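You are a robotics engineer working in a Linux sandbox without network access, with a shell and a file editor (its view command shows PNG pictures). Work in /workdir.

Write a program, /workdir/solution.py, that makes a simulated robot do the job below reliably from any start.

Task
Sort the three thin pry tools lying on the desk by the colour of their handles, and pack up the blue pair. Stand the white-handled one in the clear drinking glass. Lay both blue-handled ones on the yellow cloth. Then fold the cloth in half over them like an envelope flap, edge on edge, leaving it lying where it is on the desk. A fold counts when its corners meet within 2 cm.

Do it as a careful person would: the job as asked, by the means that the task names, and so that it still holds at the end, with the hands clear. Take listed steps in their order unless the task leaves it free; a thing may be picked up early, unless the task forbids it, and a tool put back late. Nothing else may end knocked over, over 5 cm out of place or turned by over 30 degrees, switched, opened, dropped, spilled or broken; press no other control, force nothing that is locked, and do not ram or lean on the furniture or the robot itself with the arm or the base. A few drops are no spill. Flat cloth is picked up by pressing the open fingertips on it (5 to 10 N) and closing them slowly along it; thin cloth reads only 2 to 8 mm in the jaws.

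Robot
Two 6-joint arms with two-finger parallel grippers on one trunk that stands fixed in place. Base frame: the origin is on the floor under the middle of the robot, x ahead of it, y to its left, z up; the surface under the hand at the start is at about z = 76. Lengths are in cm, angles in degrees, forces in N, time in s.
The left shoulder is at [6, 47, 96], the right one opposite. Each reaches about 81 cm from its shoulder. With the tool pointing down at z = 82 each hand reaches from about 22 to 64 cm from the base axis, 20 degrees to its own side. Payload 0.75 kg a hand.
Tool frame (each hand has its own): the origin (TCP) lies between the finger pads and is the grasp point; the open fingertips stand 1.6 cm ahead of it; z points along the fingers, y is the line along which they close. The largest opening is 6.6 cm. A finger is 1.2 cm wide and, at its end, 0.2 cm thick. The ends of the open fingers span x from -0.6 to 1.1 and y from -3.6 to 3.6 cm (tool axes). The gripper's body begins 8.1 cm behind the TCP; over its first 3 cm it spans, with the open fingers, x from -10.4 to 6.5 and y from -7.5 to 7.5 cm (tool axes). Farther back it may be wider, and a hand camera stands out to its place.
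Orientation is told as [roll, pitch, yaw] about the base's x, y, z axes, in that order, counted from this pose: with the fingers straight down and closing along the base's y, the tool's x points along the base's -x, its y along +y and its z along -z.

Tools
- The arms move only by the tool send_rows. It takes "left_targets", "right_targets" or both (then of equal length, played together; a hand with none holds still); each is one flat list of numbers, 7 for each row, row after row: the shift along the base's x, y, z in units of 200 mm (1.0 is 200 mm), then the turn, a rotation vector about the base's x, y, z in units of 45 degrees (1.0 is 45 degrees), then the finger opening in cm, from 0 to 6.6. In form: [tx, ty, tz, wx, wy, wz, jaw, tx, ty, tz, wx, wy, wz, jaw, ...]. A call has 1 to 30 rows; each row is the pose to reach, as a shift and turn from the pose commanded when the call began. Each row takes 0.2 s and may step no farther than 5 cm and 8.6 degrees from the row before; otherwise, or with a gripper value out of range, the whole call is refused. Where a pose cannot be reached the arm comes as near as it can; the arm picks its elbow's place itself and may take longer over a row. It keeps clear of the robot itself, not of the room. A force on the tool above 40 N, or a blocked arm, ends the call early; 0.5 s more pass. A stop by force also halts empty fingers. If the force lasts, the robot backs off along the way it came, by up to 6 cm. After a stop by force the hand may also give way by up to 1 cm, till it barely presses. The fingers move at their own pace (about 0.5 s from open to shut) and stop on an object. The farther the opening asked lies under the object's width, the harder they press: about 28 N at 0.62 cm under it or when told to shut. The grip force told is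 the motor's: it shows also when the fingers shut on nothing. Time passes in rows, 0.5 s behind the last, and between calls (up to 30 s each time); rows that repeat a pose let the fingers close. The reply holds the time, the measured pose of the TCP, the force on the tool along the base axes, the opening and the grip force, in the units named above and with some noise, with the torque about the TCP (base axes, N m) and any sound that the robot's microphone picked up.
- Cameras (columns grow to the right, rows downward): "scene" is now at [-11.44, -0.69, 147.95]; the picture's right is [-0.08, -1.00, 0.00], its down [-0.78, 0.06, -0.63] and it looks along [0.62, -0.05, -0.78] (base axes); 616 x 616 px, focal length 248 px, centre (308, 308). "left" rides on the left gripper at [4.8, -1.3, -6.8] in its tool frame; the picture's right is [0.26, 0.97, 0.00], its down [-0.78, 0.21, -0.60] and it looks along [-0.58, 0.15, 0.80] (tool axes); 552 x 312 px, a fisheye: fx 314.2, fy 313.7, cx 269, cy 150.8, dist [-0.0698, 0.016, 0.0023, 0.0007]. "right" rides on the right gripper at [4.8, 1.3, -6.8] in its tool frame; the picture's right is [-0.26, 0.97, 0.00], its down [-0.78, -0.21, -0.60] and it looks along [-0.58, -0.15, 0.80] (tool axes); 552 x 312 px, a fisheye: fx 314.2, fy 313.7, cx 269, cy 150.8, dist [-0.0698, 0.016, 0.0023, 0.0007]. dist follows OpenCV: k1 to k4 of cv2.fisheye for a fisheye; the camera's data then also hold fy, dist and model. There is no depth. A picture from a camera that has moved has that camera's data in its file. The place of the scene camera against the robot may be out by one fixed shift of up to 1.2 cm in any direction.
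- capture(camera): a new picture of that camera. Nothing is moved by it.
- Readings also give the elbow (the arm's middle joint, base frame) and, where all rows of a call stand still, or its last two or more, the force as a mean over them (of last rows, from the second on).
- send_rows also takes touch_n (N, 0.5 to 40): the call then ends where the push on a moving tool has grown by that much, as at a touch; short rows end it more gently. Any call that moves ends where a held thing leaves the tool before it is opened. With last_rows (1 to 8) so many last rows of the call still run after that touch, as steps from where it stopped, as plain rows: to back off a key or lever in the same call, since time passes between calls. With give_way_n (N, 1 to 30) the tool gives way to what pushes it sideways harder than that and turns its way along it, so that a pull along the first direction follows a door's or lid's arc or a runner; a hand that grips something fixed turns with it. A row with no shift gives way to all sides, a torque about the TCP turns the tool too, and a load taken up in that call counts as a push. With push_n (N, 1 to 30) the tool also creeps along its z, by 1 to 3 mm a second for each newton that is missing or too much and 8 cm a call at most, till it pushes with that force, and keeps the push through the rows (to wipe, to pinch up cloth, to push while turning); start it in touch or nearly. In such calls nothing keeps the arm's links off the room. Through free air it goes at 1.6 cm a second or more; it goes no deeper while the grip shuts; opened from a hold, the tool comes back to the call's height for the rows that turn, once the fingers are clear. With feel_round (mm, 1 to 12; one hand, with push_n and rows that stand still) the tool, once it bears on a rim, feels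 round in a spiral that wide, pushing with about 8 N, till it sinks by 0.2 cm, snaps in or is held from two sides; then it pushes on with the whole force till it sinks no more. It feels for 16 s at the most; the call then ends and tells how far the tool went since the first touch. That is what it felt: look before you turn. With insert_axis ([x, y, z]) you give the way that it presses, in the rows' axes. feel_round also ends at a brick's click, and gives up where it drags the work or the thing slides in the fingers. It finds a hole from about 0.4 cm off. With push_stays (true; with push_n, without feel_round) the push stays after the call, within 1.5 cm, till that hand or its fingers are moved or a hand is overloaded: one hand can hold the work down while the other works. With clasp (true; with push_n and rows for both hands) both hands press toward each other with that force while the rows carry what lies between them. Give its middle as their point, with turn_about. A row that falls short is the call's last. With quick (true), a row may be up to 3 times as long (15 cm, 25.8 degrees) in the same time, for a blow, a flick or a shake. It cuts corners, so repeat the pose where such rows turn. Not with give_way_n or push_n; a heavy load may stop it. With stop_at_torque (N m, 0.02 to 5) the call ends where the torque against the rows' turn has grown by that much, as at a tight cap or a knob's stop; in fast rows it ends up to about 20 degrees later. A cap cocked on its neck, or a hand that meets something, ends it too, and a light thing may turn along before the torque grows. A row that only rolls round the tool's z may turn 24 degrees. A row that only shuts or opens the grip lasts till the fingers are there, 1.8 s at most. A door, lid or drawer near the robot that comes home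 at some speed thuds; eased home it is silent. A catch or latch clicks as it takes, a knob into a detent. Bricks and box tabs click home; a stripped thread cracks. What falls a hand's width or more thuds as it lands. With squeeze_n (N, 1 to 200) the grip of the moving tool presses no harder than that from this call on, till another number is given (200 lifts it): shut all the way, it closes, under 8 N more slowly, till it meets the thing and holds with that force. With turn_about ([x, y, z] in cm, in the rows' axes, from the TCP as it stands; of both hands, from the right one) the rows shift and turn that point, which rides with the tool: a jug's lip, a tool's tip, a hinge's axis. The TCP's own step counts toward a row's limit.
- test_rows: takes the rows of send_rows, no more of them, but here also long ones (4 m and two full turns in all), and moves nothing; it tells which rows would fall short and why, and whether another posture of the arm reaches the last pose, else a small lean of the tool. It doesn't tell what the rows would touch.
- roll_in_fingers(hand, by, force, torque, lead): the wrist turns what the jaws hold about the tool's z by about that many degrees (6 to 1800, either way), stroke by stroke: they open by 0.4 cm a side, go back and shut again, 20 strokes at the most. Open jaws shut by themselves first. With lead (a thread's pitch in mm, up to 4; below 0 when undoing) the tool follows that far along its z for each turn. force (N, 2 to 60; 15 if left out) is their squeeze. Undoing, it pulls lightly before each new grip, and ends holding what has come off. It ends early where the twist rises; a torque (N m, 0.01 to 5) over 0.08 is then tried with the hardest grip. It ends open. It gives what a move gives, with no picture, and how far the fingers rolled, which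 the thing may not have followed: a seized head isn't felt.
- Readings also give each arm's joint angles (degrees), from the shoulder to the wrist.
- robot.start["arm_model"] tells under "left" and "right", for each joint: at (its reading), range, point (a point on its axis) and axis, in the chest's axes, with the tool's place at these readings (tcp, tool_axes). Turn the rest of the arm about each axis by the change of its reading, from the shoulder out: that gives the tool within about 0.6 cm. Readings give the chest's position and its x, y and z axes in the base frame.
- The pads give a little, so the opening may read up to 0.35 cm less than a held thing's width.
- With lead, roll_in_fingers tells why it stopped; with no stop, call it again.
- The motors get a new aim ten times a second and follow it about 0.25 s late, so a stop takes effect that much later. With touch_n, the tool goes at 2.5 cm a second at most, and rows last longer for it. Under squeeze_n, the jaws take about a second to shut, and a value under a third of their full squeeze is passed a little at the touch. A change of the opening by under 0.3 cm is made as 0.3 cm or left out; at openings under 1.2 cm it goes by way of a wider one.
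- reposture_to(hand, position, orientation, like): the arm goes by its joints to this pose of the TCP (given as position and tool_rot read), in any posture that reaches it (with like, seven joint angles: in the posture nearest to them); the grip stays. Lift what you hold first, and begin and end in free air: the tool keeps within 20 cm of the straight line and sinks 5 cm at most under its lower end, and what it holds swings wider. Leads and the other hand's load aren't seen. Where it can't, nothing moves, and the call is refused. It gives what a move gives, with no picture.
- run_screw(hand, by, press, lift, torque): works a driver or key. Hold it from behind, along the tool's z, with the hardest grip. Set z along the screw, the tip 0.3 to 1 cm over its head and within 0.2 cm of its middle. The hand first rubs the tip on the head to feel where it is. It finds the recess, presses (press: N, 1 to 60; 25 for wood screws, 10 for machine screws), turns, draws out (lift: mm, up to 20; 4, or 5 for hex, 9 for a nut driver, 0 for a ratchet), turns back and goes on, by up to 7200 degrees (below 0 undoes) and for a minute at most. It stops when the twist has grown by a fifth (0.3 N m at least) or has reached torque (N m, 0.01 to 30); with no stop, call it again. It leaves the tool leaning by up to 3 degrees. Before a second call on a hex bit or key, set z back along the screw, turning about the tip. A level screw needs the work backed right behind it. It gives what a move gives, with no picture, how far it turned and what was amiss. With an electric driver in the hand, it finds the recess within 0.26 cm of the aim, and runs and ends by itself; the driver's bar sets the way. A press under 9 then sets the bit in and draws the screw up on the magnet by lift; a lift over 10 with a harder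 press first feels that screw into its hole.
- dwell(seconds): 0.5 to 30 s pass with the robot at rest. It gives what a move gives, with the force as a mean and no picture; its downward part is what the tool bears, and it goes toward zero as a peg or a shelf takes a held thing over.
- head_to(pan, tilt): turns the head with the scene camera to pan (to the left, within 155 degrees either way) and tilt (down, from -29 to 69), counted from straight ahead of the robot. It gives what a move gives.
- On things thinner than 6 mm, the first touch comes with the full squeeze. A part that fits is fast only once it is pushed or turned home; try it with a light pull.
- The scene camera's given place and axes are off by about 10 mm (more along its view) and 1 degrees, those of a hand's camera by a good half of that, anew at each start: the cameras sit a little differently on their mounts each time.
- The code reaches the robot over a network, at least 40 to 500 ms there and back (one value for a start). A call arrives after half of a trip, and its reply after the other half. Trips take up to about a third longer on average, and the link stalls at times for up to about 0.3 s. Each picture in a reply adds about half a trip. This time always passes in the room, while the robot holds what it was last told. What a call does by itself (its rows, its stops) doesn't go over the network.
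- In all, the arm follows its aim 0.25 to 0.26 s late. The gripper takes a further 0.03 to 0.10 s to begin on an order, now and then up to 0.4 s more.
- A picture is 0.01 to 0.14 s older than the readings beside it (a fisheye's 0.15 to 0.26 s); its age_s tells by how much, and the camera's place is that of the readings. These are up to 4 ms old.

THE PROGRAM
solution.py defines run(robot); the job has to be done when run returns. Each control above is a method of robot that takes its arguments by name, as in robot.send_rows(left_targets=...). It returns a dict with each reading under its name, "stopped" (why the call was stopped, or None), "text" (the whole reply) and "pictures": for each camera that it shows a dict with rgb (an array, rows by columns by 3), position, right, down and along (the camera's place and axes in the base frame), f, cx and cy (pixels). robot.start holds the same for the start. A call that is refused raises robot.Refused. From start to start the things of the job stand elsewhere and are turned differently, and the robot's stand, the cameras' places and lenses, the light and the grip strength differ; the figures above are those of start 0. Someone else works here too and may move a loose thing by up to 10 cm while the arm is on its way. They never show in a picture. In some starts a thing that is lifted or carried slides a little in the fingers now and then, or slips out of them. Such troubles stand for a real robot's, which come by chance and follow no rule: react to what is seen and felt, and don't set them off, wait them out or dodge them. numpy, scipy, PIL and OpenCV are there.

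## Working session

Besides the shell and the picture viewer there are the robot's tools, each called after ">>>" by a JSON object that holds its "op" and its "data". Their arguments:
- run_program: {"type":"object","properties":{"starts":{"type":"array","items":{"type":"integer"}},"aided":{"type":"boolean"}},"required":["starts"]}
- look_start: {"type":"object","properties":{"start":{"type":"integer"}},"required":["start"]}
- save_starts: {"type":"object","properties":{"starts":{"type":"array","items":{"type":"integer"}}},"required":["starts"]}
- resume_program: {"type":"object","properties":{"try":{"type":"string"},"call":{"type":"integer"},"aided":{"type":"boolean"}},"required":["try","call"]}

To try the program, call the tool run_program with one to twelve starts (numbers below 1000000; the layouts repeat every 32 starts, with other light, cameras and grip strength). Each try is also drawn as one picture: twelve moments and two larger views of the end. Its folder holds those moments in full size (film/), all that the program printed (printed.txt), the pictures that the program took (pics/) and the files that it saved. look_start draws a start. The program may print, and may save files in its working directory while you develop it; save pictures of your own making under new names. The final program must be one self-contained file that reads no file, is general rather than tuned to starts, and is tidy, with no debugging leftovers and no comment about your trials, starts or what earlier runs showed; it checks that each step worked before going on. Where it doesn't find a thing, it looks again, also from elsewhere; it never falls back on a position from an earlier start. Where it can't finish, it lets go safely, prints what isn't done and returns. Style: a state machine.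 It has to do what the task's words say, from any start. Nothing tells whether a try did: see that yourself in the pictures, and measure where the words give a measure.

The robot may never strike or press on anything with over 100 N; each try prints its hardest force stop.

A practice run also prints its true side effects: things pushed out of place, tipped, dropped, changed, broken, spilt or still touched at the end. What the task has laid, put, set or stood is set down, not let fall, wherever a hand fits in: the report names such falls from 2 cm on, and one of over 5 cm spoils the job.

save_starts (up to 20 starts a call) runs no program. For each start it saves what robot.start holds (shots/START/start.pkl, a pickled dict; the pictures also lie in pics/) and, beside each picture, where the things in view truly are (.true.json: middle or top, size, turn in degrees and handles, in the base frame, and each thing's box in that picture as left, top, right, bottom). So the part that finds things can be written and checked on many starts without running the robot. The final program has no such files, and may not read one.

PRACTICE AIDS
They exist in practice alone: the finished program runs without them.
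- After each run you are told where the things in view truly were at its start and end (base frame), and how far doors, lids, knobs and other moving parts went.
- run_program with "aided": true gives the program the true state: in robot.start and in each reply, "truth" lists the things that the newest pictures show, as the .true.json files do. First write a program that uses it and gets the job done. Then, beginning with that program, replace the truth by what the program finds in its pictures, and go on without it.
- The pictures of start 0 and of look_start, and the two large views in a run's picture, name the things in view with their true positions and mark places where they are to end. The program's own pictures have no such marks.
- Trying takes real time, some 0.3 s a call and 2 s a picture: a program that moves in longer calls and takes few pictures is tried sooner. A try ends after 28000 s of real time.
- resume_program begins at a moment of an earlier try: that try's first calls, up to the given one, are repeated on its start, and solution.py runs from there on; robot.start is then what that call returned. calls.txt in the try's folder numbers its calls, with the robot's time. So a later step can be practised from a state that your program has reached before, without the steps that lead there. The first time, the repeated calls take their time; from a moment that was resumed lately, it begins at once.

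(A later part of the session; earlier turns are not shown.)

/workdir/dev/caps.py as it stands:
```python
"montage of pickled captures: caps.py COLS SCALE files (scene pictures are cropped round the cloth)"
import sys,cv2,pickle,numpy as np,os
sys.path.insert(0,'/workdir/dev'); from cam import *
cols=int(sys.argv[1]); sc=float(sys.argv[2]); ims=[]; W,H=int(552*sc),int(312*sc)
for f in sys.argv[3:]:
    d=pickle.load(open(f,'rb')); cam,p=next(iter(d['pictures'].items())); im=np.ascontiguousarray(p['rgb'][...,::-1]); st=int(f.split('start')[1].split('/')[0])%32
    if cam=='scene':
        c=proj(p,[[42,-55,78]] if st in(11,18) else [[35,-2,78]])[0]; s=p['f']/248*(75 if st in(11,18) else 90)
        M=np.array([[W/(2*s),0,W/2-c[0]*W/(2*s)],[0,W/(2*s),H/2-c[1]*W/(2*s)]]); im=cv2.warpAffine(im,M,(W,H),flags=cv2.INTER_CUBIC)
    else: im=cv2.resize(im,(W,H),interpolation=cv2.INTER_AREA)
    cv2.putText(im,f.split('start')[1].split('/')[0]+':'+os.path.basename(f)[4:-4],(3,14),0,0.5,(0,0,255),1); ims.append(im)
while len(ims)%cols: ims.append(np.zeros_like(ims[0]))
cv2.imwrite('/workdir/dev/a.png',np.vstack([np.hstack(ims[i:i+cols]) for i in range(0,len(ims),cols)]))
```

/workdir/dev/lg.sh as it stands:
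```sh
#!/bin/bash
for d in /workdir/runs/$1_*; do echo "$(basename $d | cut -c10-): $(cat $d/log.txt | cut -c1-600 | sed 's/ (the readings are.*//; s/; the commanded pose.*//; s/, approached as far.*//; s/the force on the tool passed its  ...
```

>>> {"op": "run_program", "data": {"starts": [21,53,20,0,1,2,11,18,43,50], "aided": true}}

```text
start 21: the program ran to its end; ended at 223 s after 147 calls; force stops 0; side effects: none; picture: runs/027_start21/film.png
truly, at the start (base frame, cm): pry tool middle [30.3, 24.0, 76.4], turned -90.0 degrees; beaker top [49.1, 15.3, 77.2], turned -165.0 degrees; pry tool middle [30.3, 19.0, 76.4], turned -90.0 degrees; microfibre cloth middle [40.3, -7.3, 76.3], its own corners [[23.8, 9.7, 76.3], [23.5, -22.7, 76.4], [55.8, -23.5, 76.5], [56.0, 8.7, 76.7]], 100% lying open; pry tool middle [30.3, 14.0, 76.4], turned -90.0 degrees; right desk area top [40.2, -7.2, 76.0], turned -90.0 degrees; coin button middle [67.9, 27.0, 87.5], slid to -0.0 (shut 0.0, open 0.3); rinsing glass middle [49.1, 15.3, 80.6], turned -165.0 degrees; task lamp switch middle [54.6, -26.2, 78.8], slid to 0.0 (shut 0.0, open 0.7); nippers handle middle [60.3, 46.7, 76.7], turned to -0.0 degrees (shut 0.0, open 14.0); joystick middle [66.9, 14.8, 89.3], turned to -0.0 degrees (shut 0.0, open -12.0); blue nippers middle [63.2, 45.8, 76.7], turned -129.0 degrees; circuit board middle [65.9, 39.8, 76.9], turned -38.0 degrees; screen link lead middle [78.6, 31.4, 98.8]; video plug middle [69.1, 42.5, 76.8], turned -38.0 degrees; board power plug middle [70.2, 40.9, 76.7], turned -38.0 degrees
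truly, at the end (base frame, cm): pry tool middle [30.3, 24.0, 76.4], turned -90.0 degrees; beaker top [49.1, 15.3, 77.2], turned -165.0 degrees; pry tool middle [30.3, 19.0, 76.4], turned -90.0 degrees; microfibre cloth middle [33.8, -8.2, 76.8], its own corners [[24.7, 9.1, 76.3], [22.8, -23.2, 76.4], [34.1, -24.1, 77.5], [39.5, 7.1, 78.1]], 53% lying open; pry tool middle [30.3, 14.0, 76.4], turned -90.0 degrees; right desk area top [40.2, -7.2, 76.0], turned -90.0 degrees; task lamp switch middle [54.6, -26.2, 78.8], slid to 0.0 (shut 0.0, open 0.7); rinsing glass middle [49.1, 15.3, 80.6], turned -165.0 degrees; joystick middle [66.9, 14.8, 89.3], turned to -0.0 degrees (shut 0.0, open -12.0); monitor power button middle [73.3, -39.6, 100.6], slid to -0.0 (shut 0.0, open 0.2); nippers handle middle [60.3, 46.7, 76.7], turned to -0.0 degrees (shut 0.0, open 14.0); blue nippers middle [63.2, 45.8, 76.7], turned -129.0 degrees; circuit board middle [65.9, 39.8, 76.9], turned -38.0 degrees
truly, parts that move: coin button slides from 0 (shut) to 3 (open) mm: -0 at the start, -0 to -0 on the way, -0 at the end; task lamp switch slides from 0 (shut) to 7 (open) mm: 0 at the start, 0 to 0 on the way, 0 at the end; nippers handle turns from 0 (shut) to 14 (open) degrees: -0 at the start, -0 to -0 on the way, -0 at the end; joystick turns from 0 (shut) to -12 (open) degrees: -0 at the start, -0 to -0 on the way, -0 at the end; select button slides from 0 (shut) to 3 (open) mm: -0 at the start, -0 to -0 on the way, -0 at the end; b button slides from 0 (shut) to 3 (open) mm: -0 at the start, -0 to -0 on the way, -0 at the end; a button slides from 0 (shut) to 3 (open) mm: -0 at the start, -0 to -0 on the way, -0 at the end; r button slides from 0 (shut) to 3 (open) mm: -0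 at the start, -0 to -0 on the way, -0 at the end

start 53: the program ran to its end; ended at 195 s after 134 calls; force stops 0; side effects: none; picture: runs/027_start53/film.png
truly, at the start (base frame, cm): pry tool middle [30.3, 24.0, 76.4], turned -90.0 degrees; pry tool middle [30.3, 19.0, 76.4], turned -90.0 degrees; microfibre cloth middle [40.3, -7.3, 76.3], its own corners [[23.8, 9.7, 76.3], [23.5, -22.7, 76.4], [55.8, -23.5, 76.5], [56.0, 8.7, 76.7]], 100% lying open; pry tool middle [30.3, 14.0, 76.4], turned -90.0 degrees; right desk area top [40.2, -7.2, 76.0], turned -90.0 degrees; rinsing glass middle [49.1, 15.3, 80.6], turned -165.0 degrees; task lamp switch middle [54.6, -26.2, 78.8], slid to 0.0 (shut 0.0, open 0.7); start button middle [64.6, 7.4, 81.1], slid to -0.0 (shut 0.0, open 0.3); select button middle [67.5, 2.4, 81.1], slid to -0.0 (shut 0.0, open 0.3); joystick middle [66.9, 14.8, 89.3], turned to -0.0 degrees (shut 0.0, open -12.0); coin button middle [67.9, 27.0, 87.5], slid to -0.0 (shut 0.0, open 0.3); b button middle [72.7, 3.9, 85.8], slid to -0.0 (shut 0.0, open 0.3); arcade control panel middle [72.1, 8.9, 85.3], turned to -0.0 degrees (shut 0.0, open 75.0); a button middle [74.9, 0.8, 86.0], slid to -0.0 (shut 0.0, open 0.3); r button middle [76.2, -2.8, 85.6], slid to -0.0 (shut 0.0, open 0.3); y button middle [75.7, 5.8, 87.4], slid to -0.0 (shut 0.0, open 0.3)
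truly, at the end (base frame, cm): pry tool middle [30.3, 24.0, 76.4], turned -90.0 degrees; beaker top [49.1, 15.3, 77.2], turned -165.0 degrees; pry tool middle [30.3, 19.0, 76.4], turned -90.0 degrees; microfibre cloth middle [33.4, -7.9, 76.8], its own corners [[25.1, 9.4, 76.3], [22.9, -22.9, 76.5], [24.1, -21.2, 76.9], [35.3, 8.2, 76.8]], 53% lying open; pry tool middle [30.3, 14.0, 76.4], turned -90.0 degrees; right desk area top [40.2, -7.2, 76.0], turned -90.0 degrees; rinsing glass middle [49.1, 15.3, 80.6], turned -165.0 degrees; joystick middle [66.9, 14.8, 89.3], turned to -0.0 degrees (shut 0.0, open -12.0); nippers handle middle [60.3, 46.7, 76.7], turned to -0.0 degrees (shut 0.0, open 14.0); blue nippers middle [63.2, 45.8, 76.7], turned -129.0 degrees; circuit board middle [65.9, 39.8, 76.9], turned -38.0 degrees
truly, parts that move: task lamp switch slides from 0 (shut) to 7 (open) mm: 0 at the start, 0 to 0 on the way, 0 at the end; start button slides from 0 (shut) to 3 (open) mm: -0 at the start, -0 to -0 on the way, -0 at the end; select button slides from 0 (shut) to 3 (open) mm: -0 at the start, -0 to -0 on the way, -0 at the end; joystick turns from 0 (shut) to -12 (open) degrees: -0 at the start, -0 to -0 on the way, -0 at the end; coin button slides from 0 (shut) to 3 (open) mm: -0 at the start, -0 to -0 on the way, -0 at the end; b button slides from 0 (shut) to 3 (open) mm: -0 at the start, -0 to -0 on the way, -0 at the end; arcade control panel turns from 0 (shut) to 75 (open) degrees: -0 at the start, -0 to -0 on the way, -0 at the end; a button slides from 0 (shut) to 3 (open) mm: -0 at the start, -0 to -0 on the way, -0 at the end

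start 20: the program ran to its end; ended at 150 s after 127 calls; force stops 0; side effects: none; picture: runs/027_start20/film.png
truly, at the start (base frame, cm): pry tool middle [30.3, 24.0, 76.4], turned -90.0 degrees; beaker top [46.4, 17.3, 77.2], turned 1.0 degrees; pry tool middle [30.3, 19.0, 76.4], turned -90.0 degrees; microfibre cloth middle [40.3, -7.3, 76.3], its own corners [[23.8, 9.7, 76.3], [23.5, -22.7, 76.4], [55.8, -23.5, 76.5], [56.0, 8.8, 76.7]], 100% lying open; pry tool middle [30.3, 14.0, 76.4], turned -90.0 degrees; right desk area top [40.2, -7.2, 76.0], turned -90.0 degrees; rinsing glass middle [46.4, 17.3, 80.6], turned 1.0 degrees; coin button middle [67.9, 27.0, 87.5], slid to -0.0 (shut 0.0, open 0.3); joystick middle [66.9, 14.8, 89.3], turned to -0.0 degrees (shut 0.0, open -12.0); task lamp switch middle [54.6, -26.2, 78.8], slid to 0.0 (shut 0.0, open 0.7); start button middle [64.6, 7.4, 81.1], slid to -0.0 (shut 0.0, open 0.3); select button middle [67.5, 2.5, 81.1], slid to -0.0 (shut 0.0, open 0.3); circuit board middle [65.9, 39.8, 76.9], turned -38.0 degrees; screen link lead middle [78.6, 31.4, 98.8]; nippers handle middle [60.3, 46.7, 76.7], turned to -0.0 degrees (shut 0.0, open 14.0); blue nippers middle [63.2, 45.8, 76.7], turned -129.0 degrees
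truly, at the end (base frame, cm): pry tool middle [30.3, 24.0, 76.4], turned -90.0 degrees; beaker top [46.1, 17.6, 77.2], turned -3.0 degrees; pry tool middle [30.3, 19.0, 76.4], turned -90.0 degrees; microfibre cloth middle [32.7, -7.1, 76.6], its own corners [[24.4, 9.5, 76.3], [24.7, -22.9, 76.4], [24.4, -22.2, 77.5], [25.3, 8.9, 77.0]], 51% lying open; pry tool middle [30.3, 14.0, 76.4], turned -90.0 degrees; right desk area top [40.2, -7.2, 76.0], turned -90.0 degrees; rinsing glass middle [46.1, 17.6, 80.6], turned -3.0 degrees; task lamp switch middle [54.6, -26.2, 78.8], slid to 0.0 (shut 0.0, open 0.7); joystick middle [66.9, 14.8, 89.3], turned to -0.0 degrees (shut 0.0, open -12.0); monitor power button middle [73.3, -39.6, 100.6], slid to -0.0 (shut 0.0, open 0.2); nippers handle middle [60.3, 46.7, 76.7], turned to -0.0 degrees (shut 0.0, open 14.0); blue nippers middle [63.2, 45.8, 76.7], turned -129.0 degrees; circuit board middle [65.9, 39.8, 76.9], turned -38.0 degrees
truly, parts that move: coin button slides from 0 (shut) to 3 (open) mm: -0 at the start, -0 to -0 on the way, -0 at the end; joystick turns from 0 (shut) to -12 (open) degrees: -0 at the start, -0 to -0 on the way, -0 at the end; task lamp switch slides from 0 (shut) to 7 (open) mm: 0 at the start, 0 to 0 on the way, 0 at the end; start button slides from 0 (shut) to 3 (open) mm: -0 at the start, -0 to -0 on the way, -0 at the end; select button slides from 0 (shut) to 3 (open) mm: -0 at the start, -0 to -0 on the way, -0 at the end; nippers handle turns from 0 (shut) to 14 (open) degrees: -0 at the start, -0 to -0 on the way, -0 at the end; b button slides from 0 (shut) to 3 (open) mm: -0 at the start, -0 to -0 on the way, -0 at the end; a button slides from 0 (shut) to 3 (open) mm: -0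 at the start, -0 to -0 on the way, -0 at the end

start 0: the program ran to its end; ended at 161 s after 145 calls; force stops 0; side effects: none; picture: runs/027_start0/film.png
truly, at the start (base frame, cm): pry tool middle [30.3, 24.0, 76.4], turned -90.0 degrees; beaker top [47.5, 18.4, 77.2], turned -120.0 degrees; pry tool middle [30.3, 19.0, 76.4], turned -90.0 degrees; microfibre cloth middle [40.3, -7.3, 76.3], its own corners [[23.8, 9.7, 76.3], [23.5, -22.7, 76.4], [55.8, -23.5, 76.5], [56.0, 8.7, 76.7]], 100% lying open; pry tool middle [30.3, 14.0, 76.4], turned -90.0 degrees; right desk area top [40.2, -7.2, 76.0], turned -90.0 degrees; rinsing glass middle [47.5, 18.4, 80.6], turned -120.0 degrees; task lamp switch middle [54.6, -26.2, 78.8], slid to 0.0 (shut 0.0, open 0.7); joystick middle [66.9, 14.8, 89.3], turned to -0.0 degrees (shut 0.0, open -12.0); coin button middle [67.9, 27.0, 87.5], slid to -0.0 (shut 0.0, open 0.3); start button middle [64.6, 7.4, 81.1], slid to -0.0 (shut 0.0, open 0.3); select button middle [67.5, 2.4, 81.1], slid to -0.0 (shut 0.0, open 0.3); b button middle [72.7, 3.9, 85.8], slid to -0.0 (shut 0.0, open 0.3); arcade control panel middle [72.1, 8.9, 85.3], turned to -0.0 degrees (shut 0.0, open 75.0); screen link lead middle [78.6, 31.4, 98.8]; a button middle [74.9, 0.8, 86.0], slid to -0.0 (shut 0.0, open 0.3)
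truly, at the end (base frame, cm): pry tool middle [30.3, 24.0, 76.4], turned -90.0 degrees; pry tool middle [30.3, 19.0, 76.4], turned -90.0 degrees; microfibre cloth middle [32.4, -6.9, 76.6], its own corners [[25.4, 10.4, 76.3], [24.2, -21.9, 76.4], [24.1, -22.7, 77.2], [24.8, 9.3, 77.0]], 53% lying open; pry tool middle [30.3, 14.0, 76.4], turned -90.0 degrees; right desk area top [40.2, -7.2, 76.0], turned -90.0 degrees; rinsing glass middle [47.5, 18.4, 80.6], turned -120.0 degrees; task lamp switch middle [54.6, -26.2, 78.8], slid to 0.0 (shut 0.0, open 0.7); joystick middle [66.9, 14.8, 89.3], turned to -0.0 degrees (shut 0.0, open -12.0); blue nippers middle [63.2, 45.8, 76.7], turned -129.0 degrees; circuit board middle [65.9, 39.8, 76.9], turned -38.0 degrees
truly, parts that move: task lamp switch slides from 0 (shut) to 7 (open) mm: 0 at the start, 0 to 0 on the way, 0 at the end; joystick turns from 0 (shut) to -12 (open) degrees: -0 at the start, -0 to -0 on the way, -0 at the end; coin button slides from 0 (shut) to 3 (open) mm: -0 at the start, -0 to -0 on the way, -0 at the end; start button slides from 0 (shut) to 3 (open) mm: -0 at the start, -0 to -0 on the way, -0 at the end; select button slides from 0 (shut) to 3 (open) mm: -0 at the start, -0 to -0 on the way, -0 at the end; b button slides from 0 (shut) to 3 (open) mm: -0 at the start, -0 to -0 on the way, -0 at the end; arcade control panel turns from 0 (shut) to 75 (open) degrees: -0 at the start, -0 to -0 on the way, -0 at the end; a button slides from 0 (shut) to 3 (open) mm: -0 at the start, -0 to -0 on the way, -0 at the end

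start 1: the program ran to its end; ended at 158 s after 116 calls; force stops 0; side effects: none; picture: runs/027_start1/film.png
truly, at the start (base frame, cm): pry tool middle [30.3, 24.0, 76.4], turned -90.0 degrees; beaker top [46.5, 26.8, 77.2], turned 30.0 degrees; pry tool middle [30.3, 19.0, 76.4], turned -90.0 degrees; microfibre cloth middle [40.3, -7.3, 76.3], its own corners [[23.8, 9.7, 76.3], [23.5, -22.7, 76.4], [55.8, -23.5, 76.5], [56.0, 8.7, 76.7]], 100% lying open; pry tool middle [30.3, 14.0, 76.4], turned -90.0 degrees; right desk area top [40.2, -7.2, 76.0], turned -90.0 degrees; rinsing glass middle [46.5, 26.8, 80.6], turned 30.0 degrees; joystick middle [66.9, 14.8, 89.3], turned to -0.0 degrees (shut 0.0, open -12.0); coin button middle [67.9, 27.0, 87.5], slid to -0.0 (shut 0.0, open 0.3); task lamp switch middle [54.6, -26.2, 78.8], slid to 0.0 (shut 0.0, open 0.7); start button middle [64.6, 7.4, 81.1], slid to -0.0 (shut 0.0, open 0.3); select button middle [67.5, 2.4, 81.1], slid to -0.0 (shut 0.0, open 0.3); b button middle [72.7, 3.9, 85.8], slid to -0.0 (shut 0.0, open 0.3); screen link lead middle [78.6, 31.4, 98.8]; arcade control panel middle [72.1, 8.9, 85.3], turned to -0.0 degrees (shut 0.0, open 75.0); nippers handle middle [60.3, 46.7, 76.7], turned to -0.0 degrees (shut 0.0, open 14.0)
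truly, at the end (base frame, cm): pry tool middle [30.3, 24.0, 76.4], turned -90.0 degrees; beaker top [46.5, 26.8, 77.2], turned 30.0 degrees; pry tool middle [30.3, 19.0, 76.4], turned -90.0 degrees; microfibre cloth middle [32.2, -7.6, 76.6], its own corners [[25.0, 9.6, 76.3], [23.9, -22.7, 76.4], [23.3, -22.8, 77.2], [25.0, 8.8, 77.2]], 52% lying open; pry tool middle [30.3, 14.0, 76.4], turned -90.0 degrees; right desk area top [40.2, -7.2, 76.0], turned -90.0 degrees; rinsing glass middle [46.5, 26.8, 80.6], turned 30.0 degrees; task lamp switch middle [54.6, -26.2, 78.8], slid to 0.0 (shut 0.0, open 0.7); joystick middle [66.9, 14.8, 89.3], turned to -0.0 degrees (shut 0.0, open -12.0); nippers handle middle [60.3, 46.7, 76.7], turned to -0.0 degrees (shut 0.0, open 14.0); blue nippers middle [63.2, 45.8, 76.7], turned -129.0 degrees; circuit board middle [65.9, 39.8, 76.9], turned -38.0 degrees
truly, parts that move: joystick turns from 0 (shut) to -12 (open) degrees: -0 at the start, -0 to -0 on the way, -0 at the end; coin button slides from 0 (shut) to 3 (open) mm: -0 at the start, -0 to -0 on the way, -0 at the end; task lamp switch slides from 0 (shut) to 7 (open) mm: 0 at the start, 0 to 0 on the way, 0 at the end; start button slides from 0 (shut) to 3 (open) mm: -0 at the start, -0 to -0 on the way, -0 at the end; select button slides from 0 (shut) to 3 (open) mm: -0 at the start, -0 to -0 on the way, -0 at the end; b button slides from 0 (shut) to 3 (open) mm: -0 at the start, -0 to -0 on the way, -0 at the end; arcade control panel turns from 0 (shut) to 75 (open) degrees: -0 at the start, -0 to -0 on the way, -0 at the end; nippers handle turns from 0 (shut) to 14 (open) degrees: -0 at the start, -0 to -0 on the way, -0 at the end

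start 2: the program ran to its end; ended at 178 s after 135 calls; force stops 0; side effects: none; picture: runs/027_start2/film.png
truly, at the start (base frame, cm): pry tool middle [30.3, 24.0, 76.4], turned -90.0 degrees; beaker top [45.8, 24.4, 77.2], turned -28.0 degrees; pry tool middle [30.3, 19.0, 76.4], turned -90.0 degrees; microfibre cloth middle [40.3, -7.3, 76.3], its own corners [[23.8, 9.7, 76.3], [23.5, -22.7, 76.4], [55.8, -23.5, 76.5], [56.0, 8.8, 76.7]], 100% lying open; pry tool middle [30.3, 14.0, 76.4], turned -90.0 degrees; right desk area top [40.2, -7.2, 76.0], turned -90.0 degrees; rinsing glass middle [45.8, 24.4, 80.6], turned -28.0 degrees; joystick middle [66.9, 14.8, 89.3], turned to -0.0 degrees (shut 0.0, open -12.0); start button middle [64.6, 7.4, 81.1], slid to -0.0 (shut 0.0, open 0.3); coin button middle [67.9, 27.0, 87.5], slid to -0.0 (shut 0.0, open 0.3); select button middle [67.5, 2.5, 81.1], slid to -0.0 (shut 0.0, open 0.3); b button middle [72.7, 3.9, 85.8], slid to -0.0 (shut 0.0, open 0.3); arcade control panel middle [72.1, 8.9, 85.3], turned to -0.0 degrees (shut 0.0, open 75.0); a button middle [74.9, 0.8, 86.0], slid to -0.0 (shut 0.0, open 0.3); r button middle [76.2, -2.8, 85.6], slid to -0.0 (shut 0.0, open 0.3); y button middle [75.7, 5.8, 87.4], slid to -0.0 (shut 0.0, open 0.3)
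truly, at the end (base frame, cm): pry tool middle [30.3, 24.0, 76.4], turned -90.0 degrees; beaker top [45.8, 24.4, 77.2], turned -28.0 degrees; pry tool middle [30.3, 19.0, 76.4], turned -90.0 degrees; microfibre cloth middle [32.6, -6.5, 76.6], its own corners [[24.7, 10.2, 76.3], [24.5, -22.2, 76.4], [24.4, -22.1, 77.3], [25.3, 9.9, 77.1]], 52% lying open; pry tool middle [30.3, 14.0, 76.4], turned -90.0 degrees; right desk area top [40.2, -7.2, 76.0], turned -90.0 degrees; rinsing glass middle [45.8, 24.4, 80.6], turned -28.0 degrees; joystick middle [66.9, 14.8, 89.3], turned to -0.0 degrees (shut 0.0, open -12.0); blue nippers middle [63.2, 45.8, 76.7], turned -129.0 degrees; circuit board middle [65.9, 39.8, 76.9], turned -38.0 degrees
truly, parts that move: joystick turns from 0 (shut) to -12 (open) degrees: -0 at the start, -0 to -0 on the way, -0 at the end; start button slides from 0 (shut) to 3 (open) mm: -0 at the start, -0 to -0 on the way, -0 at the end; coin button slides from 0 (shut) to 3 (open) mm: -0 at the start, -0 to -0 on the way, -0 at the end; select button slides from 0 (shut) to 3 (open) mm: -0 at the start, -0 to -0 on the way, -0 at the end; b button slides from 0 (shut) to 3 (open) mm: -0 at the start, -0 to -0 on the way, -0 at the end; arcade control panel turns from 0 (shut) to 75 (open) degrees: -0 at the start, -0 to -0 on the way, -0 at the end; a button slides from 0 (shut) to 3 (open) mm: -0 at the start, -0 to -0 on the way, -0 at the end; r button slides from 0 (shut) to 3 (open) mm: -0 at the start, -0 to -0 on the way, -0 at the end

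start 11: the program ran to its end; ended at 181 s after 154 calls; force stops 0; side effects: none; picture: runs/027_start11/film.png
truly, at the start (base frame, cm): pry tool middle [59.6, -32.7, 76.4], turned -135.0 degrees; beaker top [64.8, -51.4, 77.2], turned 140.0 degrees; pry tool middle [56.0, -36.2, 76.4], turned -135.0 degrees; microfibre cloth middle [44.5, -61.9, 76.3], its own corners [[44.8, -38.3, 76.3], [21.8, -61.0, 76.4], [44.1, -84.4, 76.5], [67.0, -61.7, 76.7]], 100% lying open; pry tool middle [52.5, -39.8, 76.4], turned -135.0 degrees; right desk area top [44.5, -61.8, 76.0], turned -135.0 degrees; rinsing glass middle [64.8, -51.4, 80.6], turned 140.0 degrees
truly, at the end (base frame, cm): pry tool middle [59.6, -32.7, 76.4], turned -135.0 degrees; beaker top [64.8, -51.4, 77.2], turned 140.0 degrees; pry tool middle [56.0, -36.2, 76.4], turned -135.0 degrees; microfibre cloth middle [36.6, -59.6, 76.7], its own corners [[45.9, -39.9, 76.3], [19.4, -58.4, 74.6], [18.8, -63.4, 78.1], [49.4, -69.9, 76.5]], 64% lying open; pry tool middle [52.5, -39.8, 76.4], turned -135.0 degrees
truly, parts that move: task lamp switch slides from 0 (shut) to 7 (open) mm: 0 at the start, 0 to 0 on the way, 0 at the end; start button slides from 0 (shut) to 3 (open) mm: -0 at the start, -0 to -0 on the way, -0 at the end; b button slides from 0 (shut) to 3 (open) mm: -0 at the start, -0 to -0 on the way, -0 at the end; joystick turns from 0 (shut) to -12 (open) degrees: -0 at the start, -0 to -0 on the way, -0 at the end; arcade control panel turns from 0 (shut) to 75 (open) degrees: -0 at the start, -0 to -0 on the way, -0 at the end; y button slides from 0 (shut) to 3 (open) mm: -0 at the start, -0 to -0 on the way, -0 at the end; select button slides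 from 0 (shut) to 3 (open) mm: -0 at the start, -0 to -0 on the way, -0 at the end; a button slides from 0 (shut) to 3 (open) mm: -0 at the start, -0 to -0 on the way, -0 at the end

start 18: the program ran to its end; ended at 166 s after 135 calls; force stops 0; side effects: none; picture: runs/027_start18/film.png
truly, at the start (base frame, cm): pry tool middle [59.6, -32.7, 76.4], turned -135.0 degrees; beaker top [64.9, -49.8, 77.2], turned 30.0 degrees; pry tool middle [56.0, -36.2, 76.4], turned -135.0 degrees; microfibre cloth middle [44.5, -61.9, 76.3], its own corners [[44.8, -38.2, 76.3], [21.8, -61.0, 76.4], [44.1, -84.4, 76.5], [67.0, -61.7, 76.7]], 100% lying open; pry tool middle [52.5, -39.8, 76.4], turned -135.0 degrees; right desk area top [44.6, -61.8, 76.0], turned -135.0 degrees; rinsing glass middle [64.9, -49.8, 80.6], turned 30.0 degrees
truly, at the end (base frame, cm): pry tool middle [59.6, -32.7, 76.4], turned -135.0 degrees; beaker top [64.9, -49.8, 77.2], turned 30.0 degrees; pry tool middle [56.0, -36.2, 76.4], turned -135.0 degrees; microfibre cloth middle [39.6, -53.4, 76.7], its own corners [[41.6, -35.7, 73.8], [23.4, -62.3, 76.5], [25.1, -59.9, 77.0], [43.2, -36.4, 77.2]], 52% lying open; pry tool middle [52.5, -39.8, 76.4], turned -135.0 degrees; right desk area top [44.6, -61.8, 76.0], turned -135.0 degrees; rinsing glass middle [64.9, -49.8, 80.6], turned 30.0 degrees
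truly, parts that move: task lamp switch slides from 0 (shut) to 7 (open) mm: 0 at the start, 0 to 0 on the way, 0 at the end; start button slides from 0 (shut) to 3 (open) mm: -0 at the start, -0 to -0 on the way, -0 at the end; select button slides from 0 (shut) to 3 (open) mm: -0 at the start, -0 to -0 on the way, -0 at the end; joystick turns from 0 (shut) to -12 (open) degrees: -0 at the start, -0 to -0 on the way, -0 at the end; b button slides from 0 (shut) to 3 (open) mm: -0 at the start, -0 to -0 on the way, -0 at the end; arcade control panel turns from 0 (shut) to 75 (open) degrees: -0 at the start, -0 to -0 on the way, -0 at the end; y button slides from 0 (shut) to 3 (open) mm: -0 at the start, -0 to -0 on the way, -0 at the end; x button slides from 0 (shut) to 3 (open) mm: -0 at the start, -0 to -0 on the way, -0 at the end

start 43: the program ran to its end; ended at 226 s after 176 calls; force stops 0; side effects: none; picture: runs/027_start43/film.png
truly, at the start (base frame, cm): pry tool middle [59.6, -32.7, 76.4], turned -135.0 degrees; beaker top [64.8, -51.4, 77.2], turned 140.0 degrees; pry tool middle [56.0, -36.2, 76.4], turned -135.0 degrees; microfibre cloth middle [44.5, -61.9, 76.3], its own corners [[44.8, -38.3, 76.3], [21.8, -61.0, 76.4], [44.1, -84.4, 76.5], [67.0, -61.7, 76.7]], 100% lying open; pry tool middle [52.5, -39.8, 76.4], turned -135.0 degrees; right desk area top [44.5, -61.8, 76.0], turned -135.0 degrees
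truly, at the end (base frame, cm): pry tool middle [59.6, -32.7, 76.4], turned -135.0 degrees; beaker top [64.8, -51.4, 77.2], turned 140.0 degrees; pry tool middle [56.0, -36.2, 76.4], turned -135.0 degrees; microfibre cloth middle [39.5, -52.9, 76.9], its own corners [[46.5, -35.8, 76.3], [21.8, -56.7, 75.8], [25.7, -57.0, 76.8], [46.3, -36.5, 77.0]], 50% lying open; pry tool middle [52.5, -39.8, 76.4], turned -135.0 degrees; right desk area top [44.5, -61.8, 76.0], turned -135.0 degrees
truly, parts that move: start button slides from 0 (shut) to 3 (open) mm: -0 at the start, -0 to -0 on the way, -0 at the end; select button slides from 0 (shut) to 3 (open) mm: -0 at the start, -0 to -0 on the way, -0 at the end; b button slides from 0 (shut) to 3 (open) mm: -0 at the start, -0 to -0 on the way, -0 at the end; joystick turns from 0 (shut) to -12 (open) degrees: -0 at the start, -0 to -0 on the way, -0 at the end; a button slides from 0 (shut) to 3 (open) mm: -0 at the start, -0 to -0 on the way, -0 at the end; arcade control panel turns from 0 (shut) to 75 (open) degrees: -0 at the start, -0 to -0 on the way, -0 at the end; r button slides from 0 (shut) to 3 (open) mm: -0 at the start, -0 to -0 on the way, -0 at the end; y button slides from 0 (shut) to 3 (open) mm: -0 at the start, -0 to -0 on the way, -0 at the end

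start 50: the program ran to its end; ended at 201 s after 156 calls; force stops 0; side effects: none; picture: runs/027_start50/film.png
truly, at the start (base frame, cm): pry tool middle [59.6, -32.7, 76.4], turned -135.0 degrees; beaker top [64.9, -49.8, 77.2], turned 30.0 degrees; pry tool middle [56.0, -36.2, 76.4], turned -135.0 degrees; microfibre cloth middle [44.5, -61.9, 76.3], its own corners [[44.8, -38.3, 76.3], [21.8, -61.0, 76.4], [44.1, -84.4, 76.5], [67.0, -61.7, 76.7]], 100% lying open; pry tool middle [52.5, -39.8, 76.4], turned -135.0 degrees; right desk area top [44.5, -61.8, 76.0], turned -135.0 degrees; rinsing glass middle [64.9, -49.8, 80.6], turned 30.0 degrees
truly, at the end (base frame, cm): pry tool middle [59.6, -32.7, 76.4], turned -135.0 degrees; beaker top [64.9, -49.8, 77.2], turned 30.0 degrees; pry tool middle [56.0, -36.2, 76.4], turned -135.0 degrees; microfibre cloth middle [37.5, -59.5, 76.7], its own corners [[45.5, -39.9, 76.3], [20.1, -59.9, 76.4], [19.5, -61.9, 78.1], [50.1, -69.3, 76.5]], 62% lying open; pry tool middle [52.5, -39.8, 76.4], turned -135.0 degrees; right desk area top [44.5, -61.8, 76.0], turned -135.0 degrees
truly, parts that move: start button slides from 0 (shut) to 3 (open) mm: -0 at the start, -0 to -0 on the way, -0 at the end; joystick turns from 0 (shut) to -12 (open) degrees: -0 at the start, -0 to -0 on the way, -0 at the end; r button slides from 0 (shut) to 3 (open) mm: -0 at the start, -0 to -0 on the way, -0 at the end; arcade control panel turns from 0 (shut) to 75 (open) degrees: -0 at the start, -0 to -0 on the way, -0 at the end; select button slides from 0 (shut) to 3 (open) mm: -0 at the start, -0 to -0 on the way, -0 at the end; b button slides from 0 (shut) to 3 (open) mm: -0 at the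 start, -0 to -0 on the way, -0 at the end; a button slides from 0 (shut) to 3 (open) mm: -0 at the start, -0 to -0 on the way, -0 at the end; y button slides from 0 (shut) to 3 (open) mm: -0 at the start, -0 to -0 on the way, -0 at the end
```

```bash
cd /workdir; bash dev/lg.sh 027
```

```text
11: 0 z 76.7 76.6 [(0.65, -2)] [44.8 -38.7] [21.9 -61.6] land_flap: right hand out of reach pinch_corners: the cloth is not to be seen pinch_corners: the cloth is not to be seen pinch_corners: the cloth is not to be seen pinch_corners: the cloth is not to be seen pinch_corners: the cloth is not to be seen pinch_corners: the cloth is not to be seen Not done: fold the cloth 
53: 0 out2=15 inside2=1.0 short2=1.6 z 76.7 77.1 [(0.46, 43)] [24.1 9.1] [24.5 -23.3] held [25.9 -15.2 0.2] [2.2 -0.2 2.4] LAID [26.2 -15. 0.2] [1.9 -1.5 2.1] 30.2 3.2 low [24.9 9.4] [22.9 -22.9] z 77.0 79.0 [(0.26, 86)] [25.4 9.4] [22.9 -22.9] carry_flap: right hand out of reach pinch_corners: a far corner of the cloth is out of reach pinch_corners: a far corner of the cloth is out of reach pinch_corners: a far corner of the cloth is out of reach pinch_corners: a far corner of the cloth is out of reach pinch_corners: a far corner of the cloth is out of reach pinch_corners: a far corner of the cloth is out of reach Not done: fold the cloth 
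0: 1 out2=45 inside2=1.5 short2=0.9 z 76.9 76.9 [(0.44, -45), (0.3, 45)] [25. 10.] [24.9 -22.4] held [0.6 -2. 2.5] [1.8 1. 2.5] LAID [-0.6 -1.1 0.7] [-0.1 -0.8 0.8] 1.4 1.1 low [25.4 10.4] [24.2 -21.9] Done. 
43: 1 short1=0.2 inside1=-0.3 short0=1.0 inside0=-0.3 z 76.7 77.2 [(0.71, 0)] [44.8 -38.7] [22. -61.7] held [23.4 -18.4 0.2] [4.2 -3.8 4.4] LAID [23.4 -18.4 0.2] [3.2 -4.9 3.] 29.8 6.6 low [46.1 -40.] [19.6 -58.3] z 77.1 78.5 [(0.25, 43)] [46.3 -40.2] [19.6 -58.3] held [2.1 -1.5 2.6] [2.9 2.6 1.] LAID [0.4 -0.6 0.7] [2.9 2.6 1.] 1.0 4.0 low [46.5 -35.8] [21.8 -56.7] Done. 
18: 2 z 76.7 76.7 [(0.45, 0)] [44.6 -39.5] [22.2 -62.8] held [25.7 -14.4 0.2] [1.8 0.2 2.2] LAID [25.7 -14.4 0.2] [1.1 -0.4 1.7] 29.5 2.1 low [44.9 -39.5] [21.4 -61.8] z 77.1 78.9 [(0.51, 38)] [45.3 -39.8] [21.5 -61.8] held [3.3 -0.1 5.5] [-0.5 2.9 0.5] LAID [1.6 0.6 3.4] [-0.5 2.9 0.5] 3.8 3.0 low [41.6 -35.7] [23.4 -62.3] Not done: fold the cloth 
1: 2 out2=30 inside2=1.3 short2=1.2 z 77.1 76.9 [(0.36, -45), (0.48, 44)] [24.5 9.6] [24.8 -22.8] held [1.5 -1. 2.3] [1.1 1.1 2.3] LAID [0. -0.8 0.9] [-0.6 -0.1 0.8] 1.2 1.0 low [25. 9.6] [23.9 -22.7] Done. 
21: 3 out2=15 inside2=1.0 short2=1.6 z 76.7 76.9 [(0.29, 44)] [24.1 9.] [24.6 -23.4] held [25.4 -15.2 0.2] [2.5 -0.2 2.5] LAID [25.4 -15.2 0.2] [1.4 -0.8 1.8] 29.6 2.4 low [24.6 9.1] [22.7 -23.2] z 77.2 79.0 [(0.26, 83)] [24.8 9.1] [22.8 -23.2] carry_flap: right hand out of reach pinch_corners: a far corner of the cloth is out of reach pinch_corners: a far corner of the cloth is out of reach pinch_corners: a far corner of the cloth is out of reach pinch_corners: a far corner of the cloth is out of reach pinch_corners: a far corner of the cloth is out of reach pinch_corners: a far corner of the cloth is out of reach Not done: fold the cloth 
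50: 3 short1=0.2 inside1=-0.3 short0=1.0 inside0=-0.3 z 76.7 76.7 [(0.5, -2)] [44.6 -39.1] [22.1 -62.4] land_flap: right hand out of reach pinch_corners: the cloth is not to be seen pinch_corners: the cloth is not to be seen pinch_corners: the cloth is not to be seen pinch_corners: the cloth is not to be seen pinch_corners: the cloth is not to be seen pinch_corners: the cloth is not to be seen Not done: fold the cloth 
2: 4 out2=45 inside2=1.5 short2=0.9 z 76.9 77.0 [(0.23, -46), (0.55, 43)] [25. 10.2] [24.6 -22.2] held [1.3 -1.2 2.6] [1.3 1.1 2.4] LAID [0.6 -0.3 0.8] [-0.1 0.1 0.9] 1.0 0.9 low [24.7 10.2] [24.5 -22.2] Done. 
20: 5 out2=30 inside2=1.3 short2=1.2 z 77.1 76.8 [(0.39, -44), (0.42, 45)] [24.8 9.5] [24.9 -22.8] held [1.8 -1.1 2.6] [1.3 1.3 2.5] LAID [0.9 -0.6 0.7] [-0.3 0.7 1.1] 1.3 1.3 low [24.4 9.5] [24.7 -22.9] Done. 
```

```bash
cd /workdir; python3 dev/caps.py 4 0.55 $(ls runs/027_start18/cap_*.pkl | grep -E "landflap|report") $(ls runs/027_start43/cap_*.pkl | grep -E "landflap|report")
```

```text
(no output)
```

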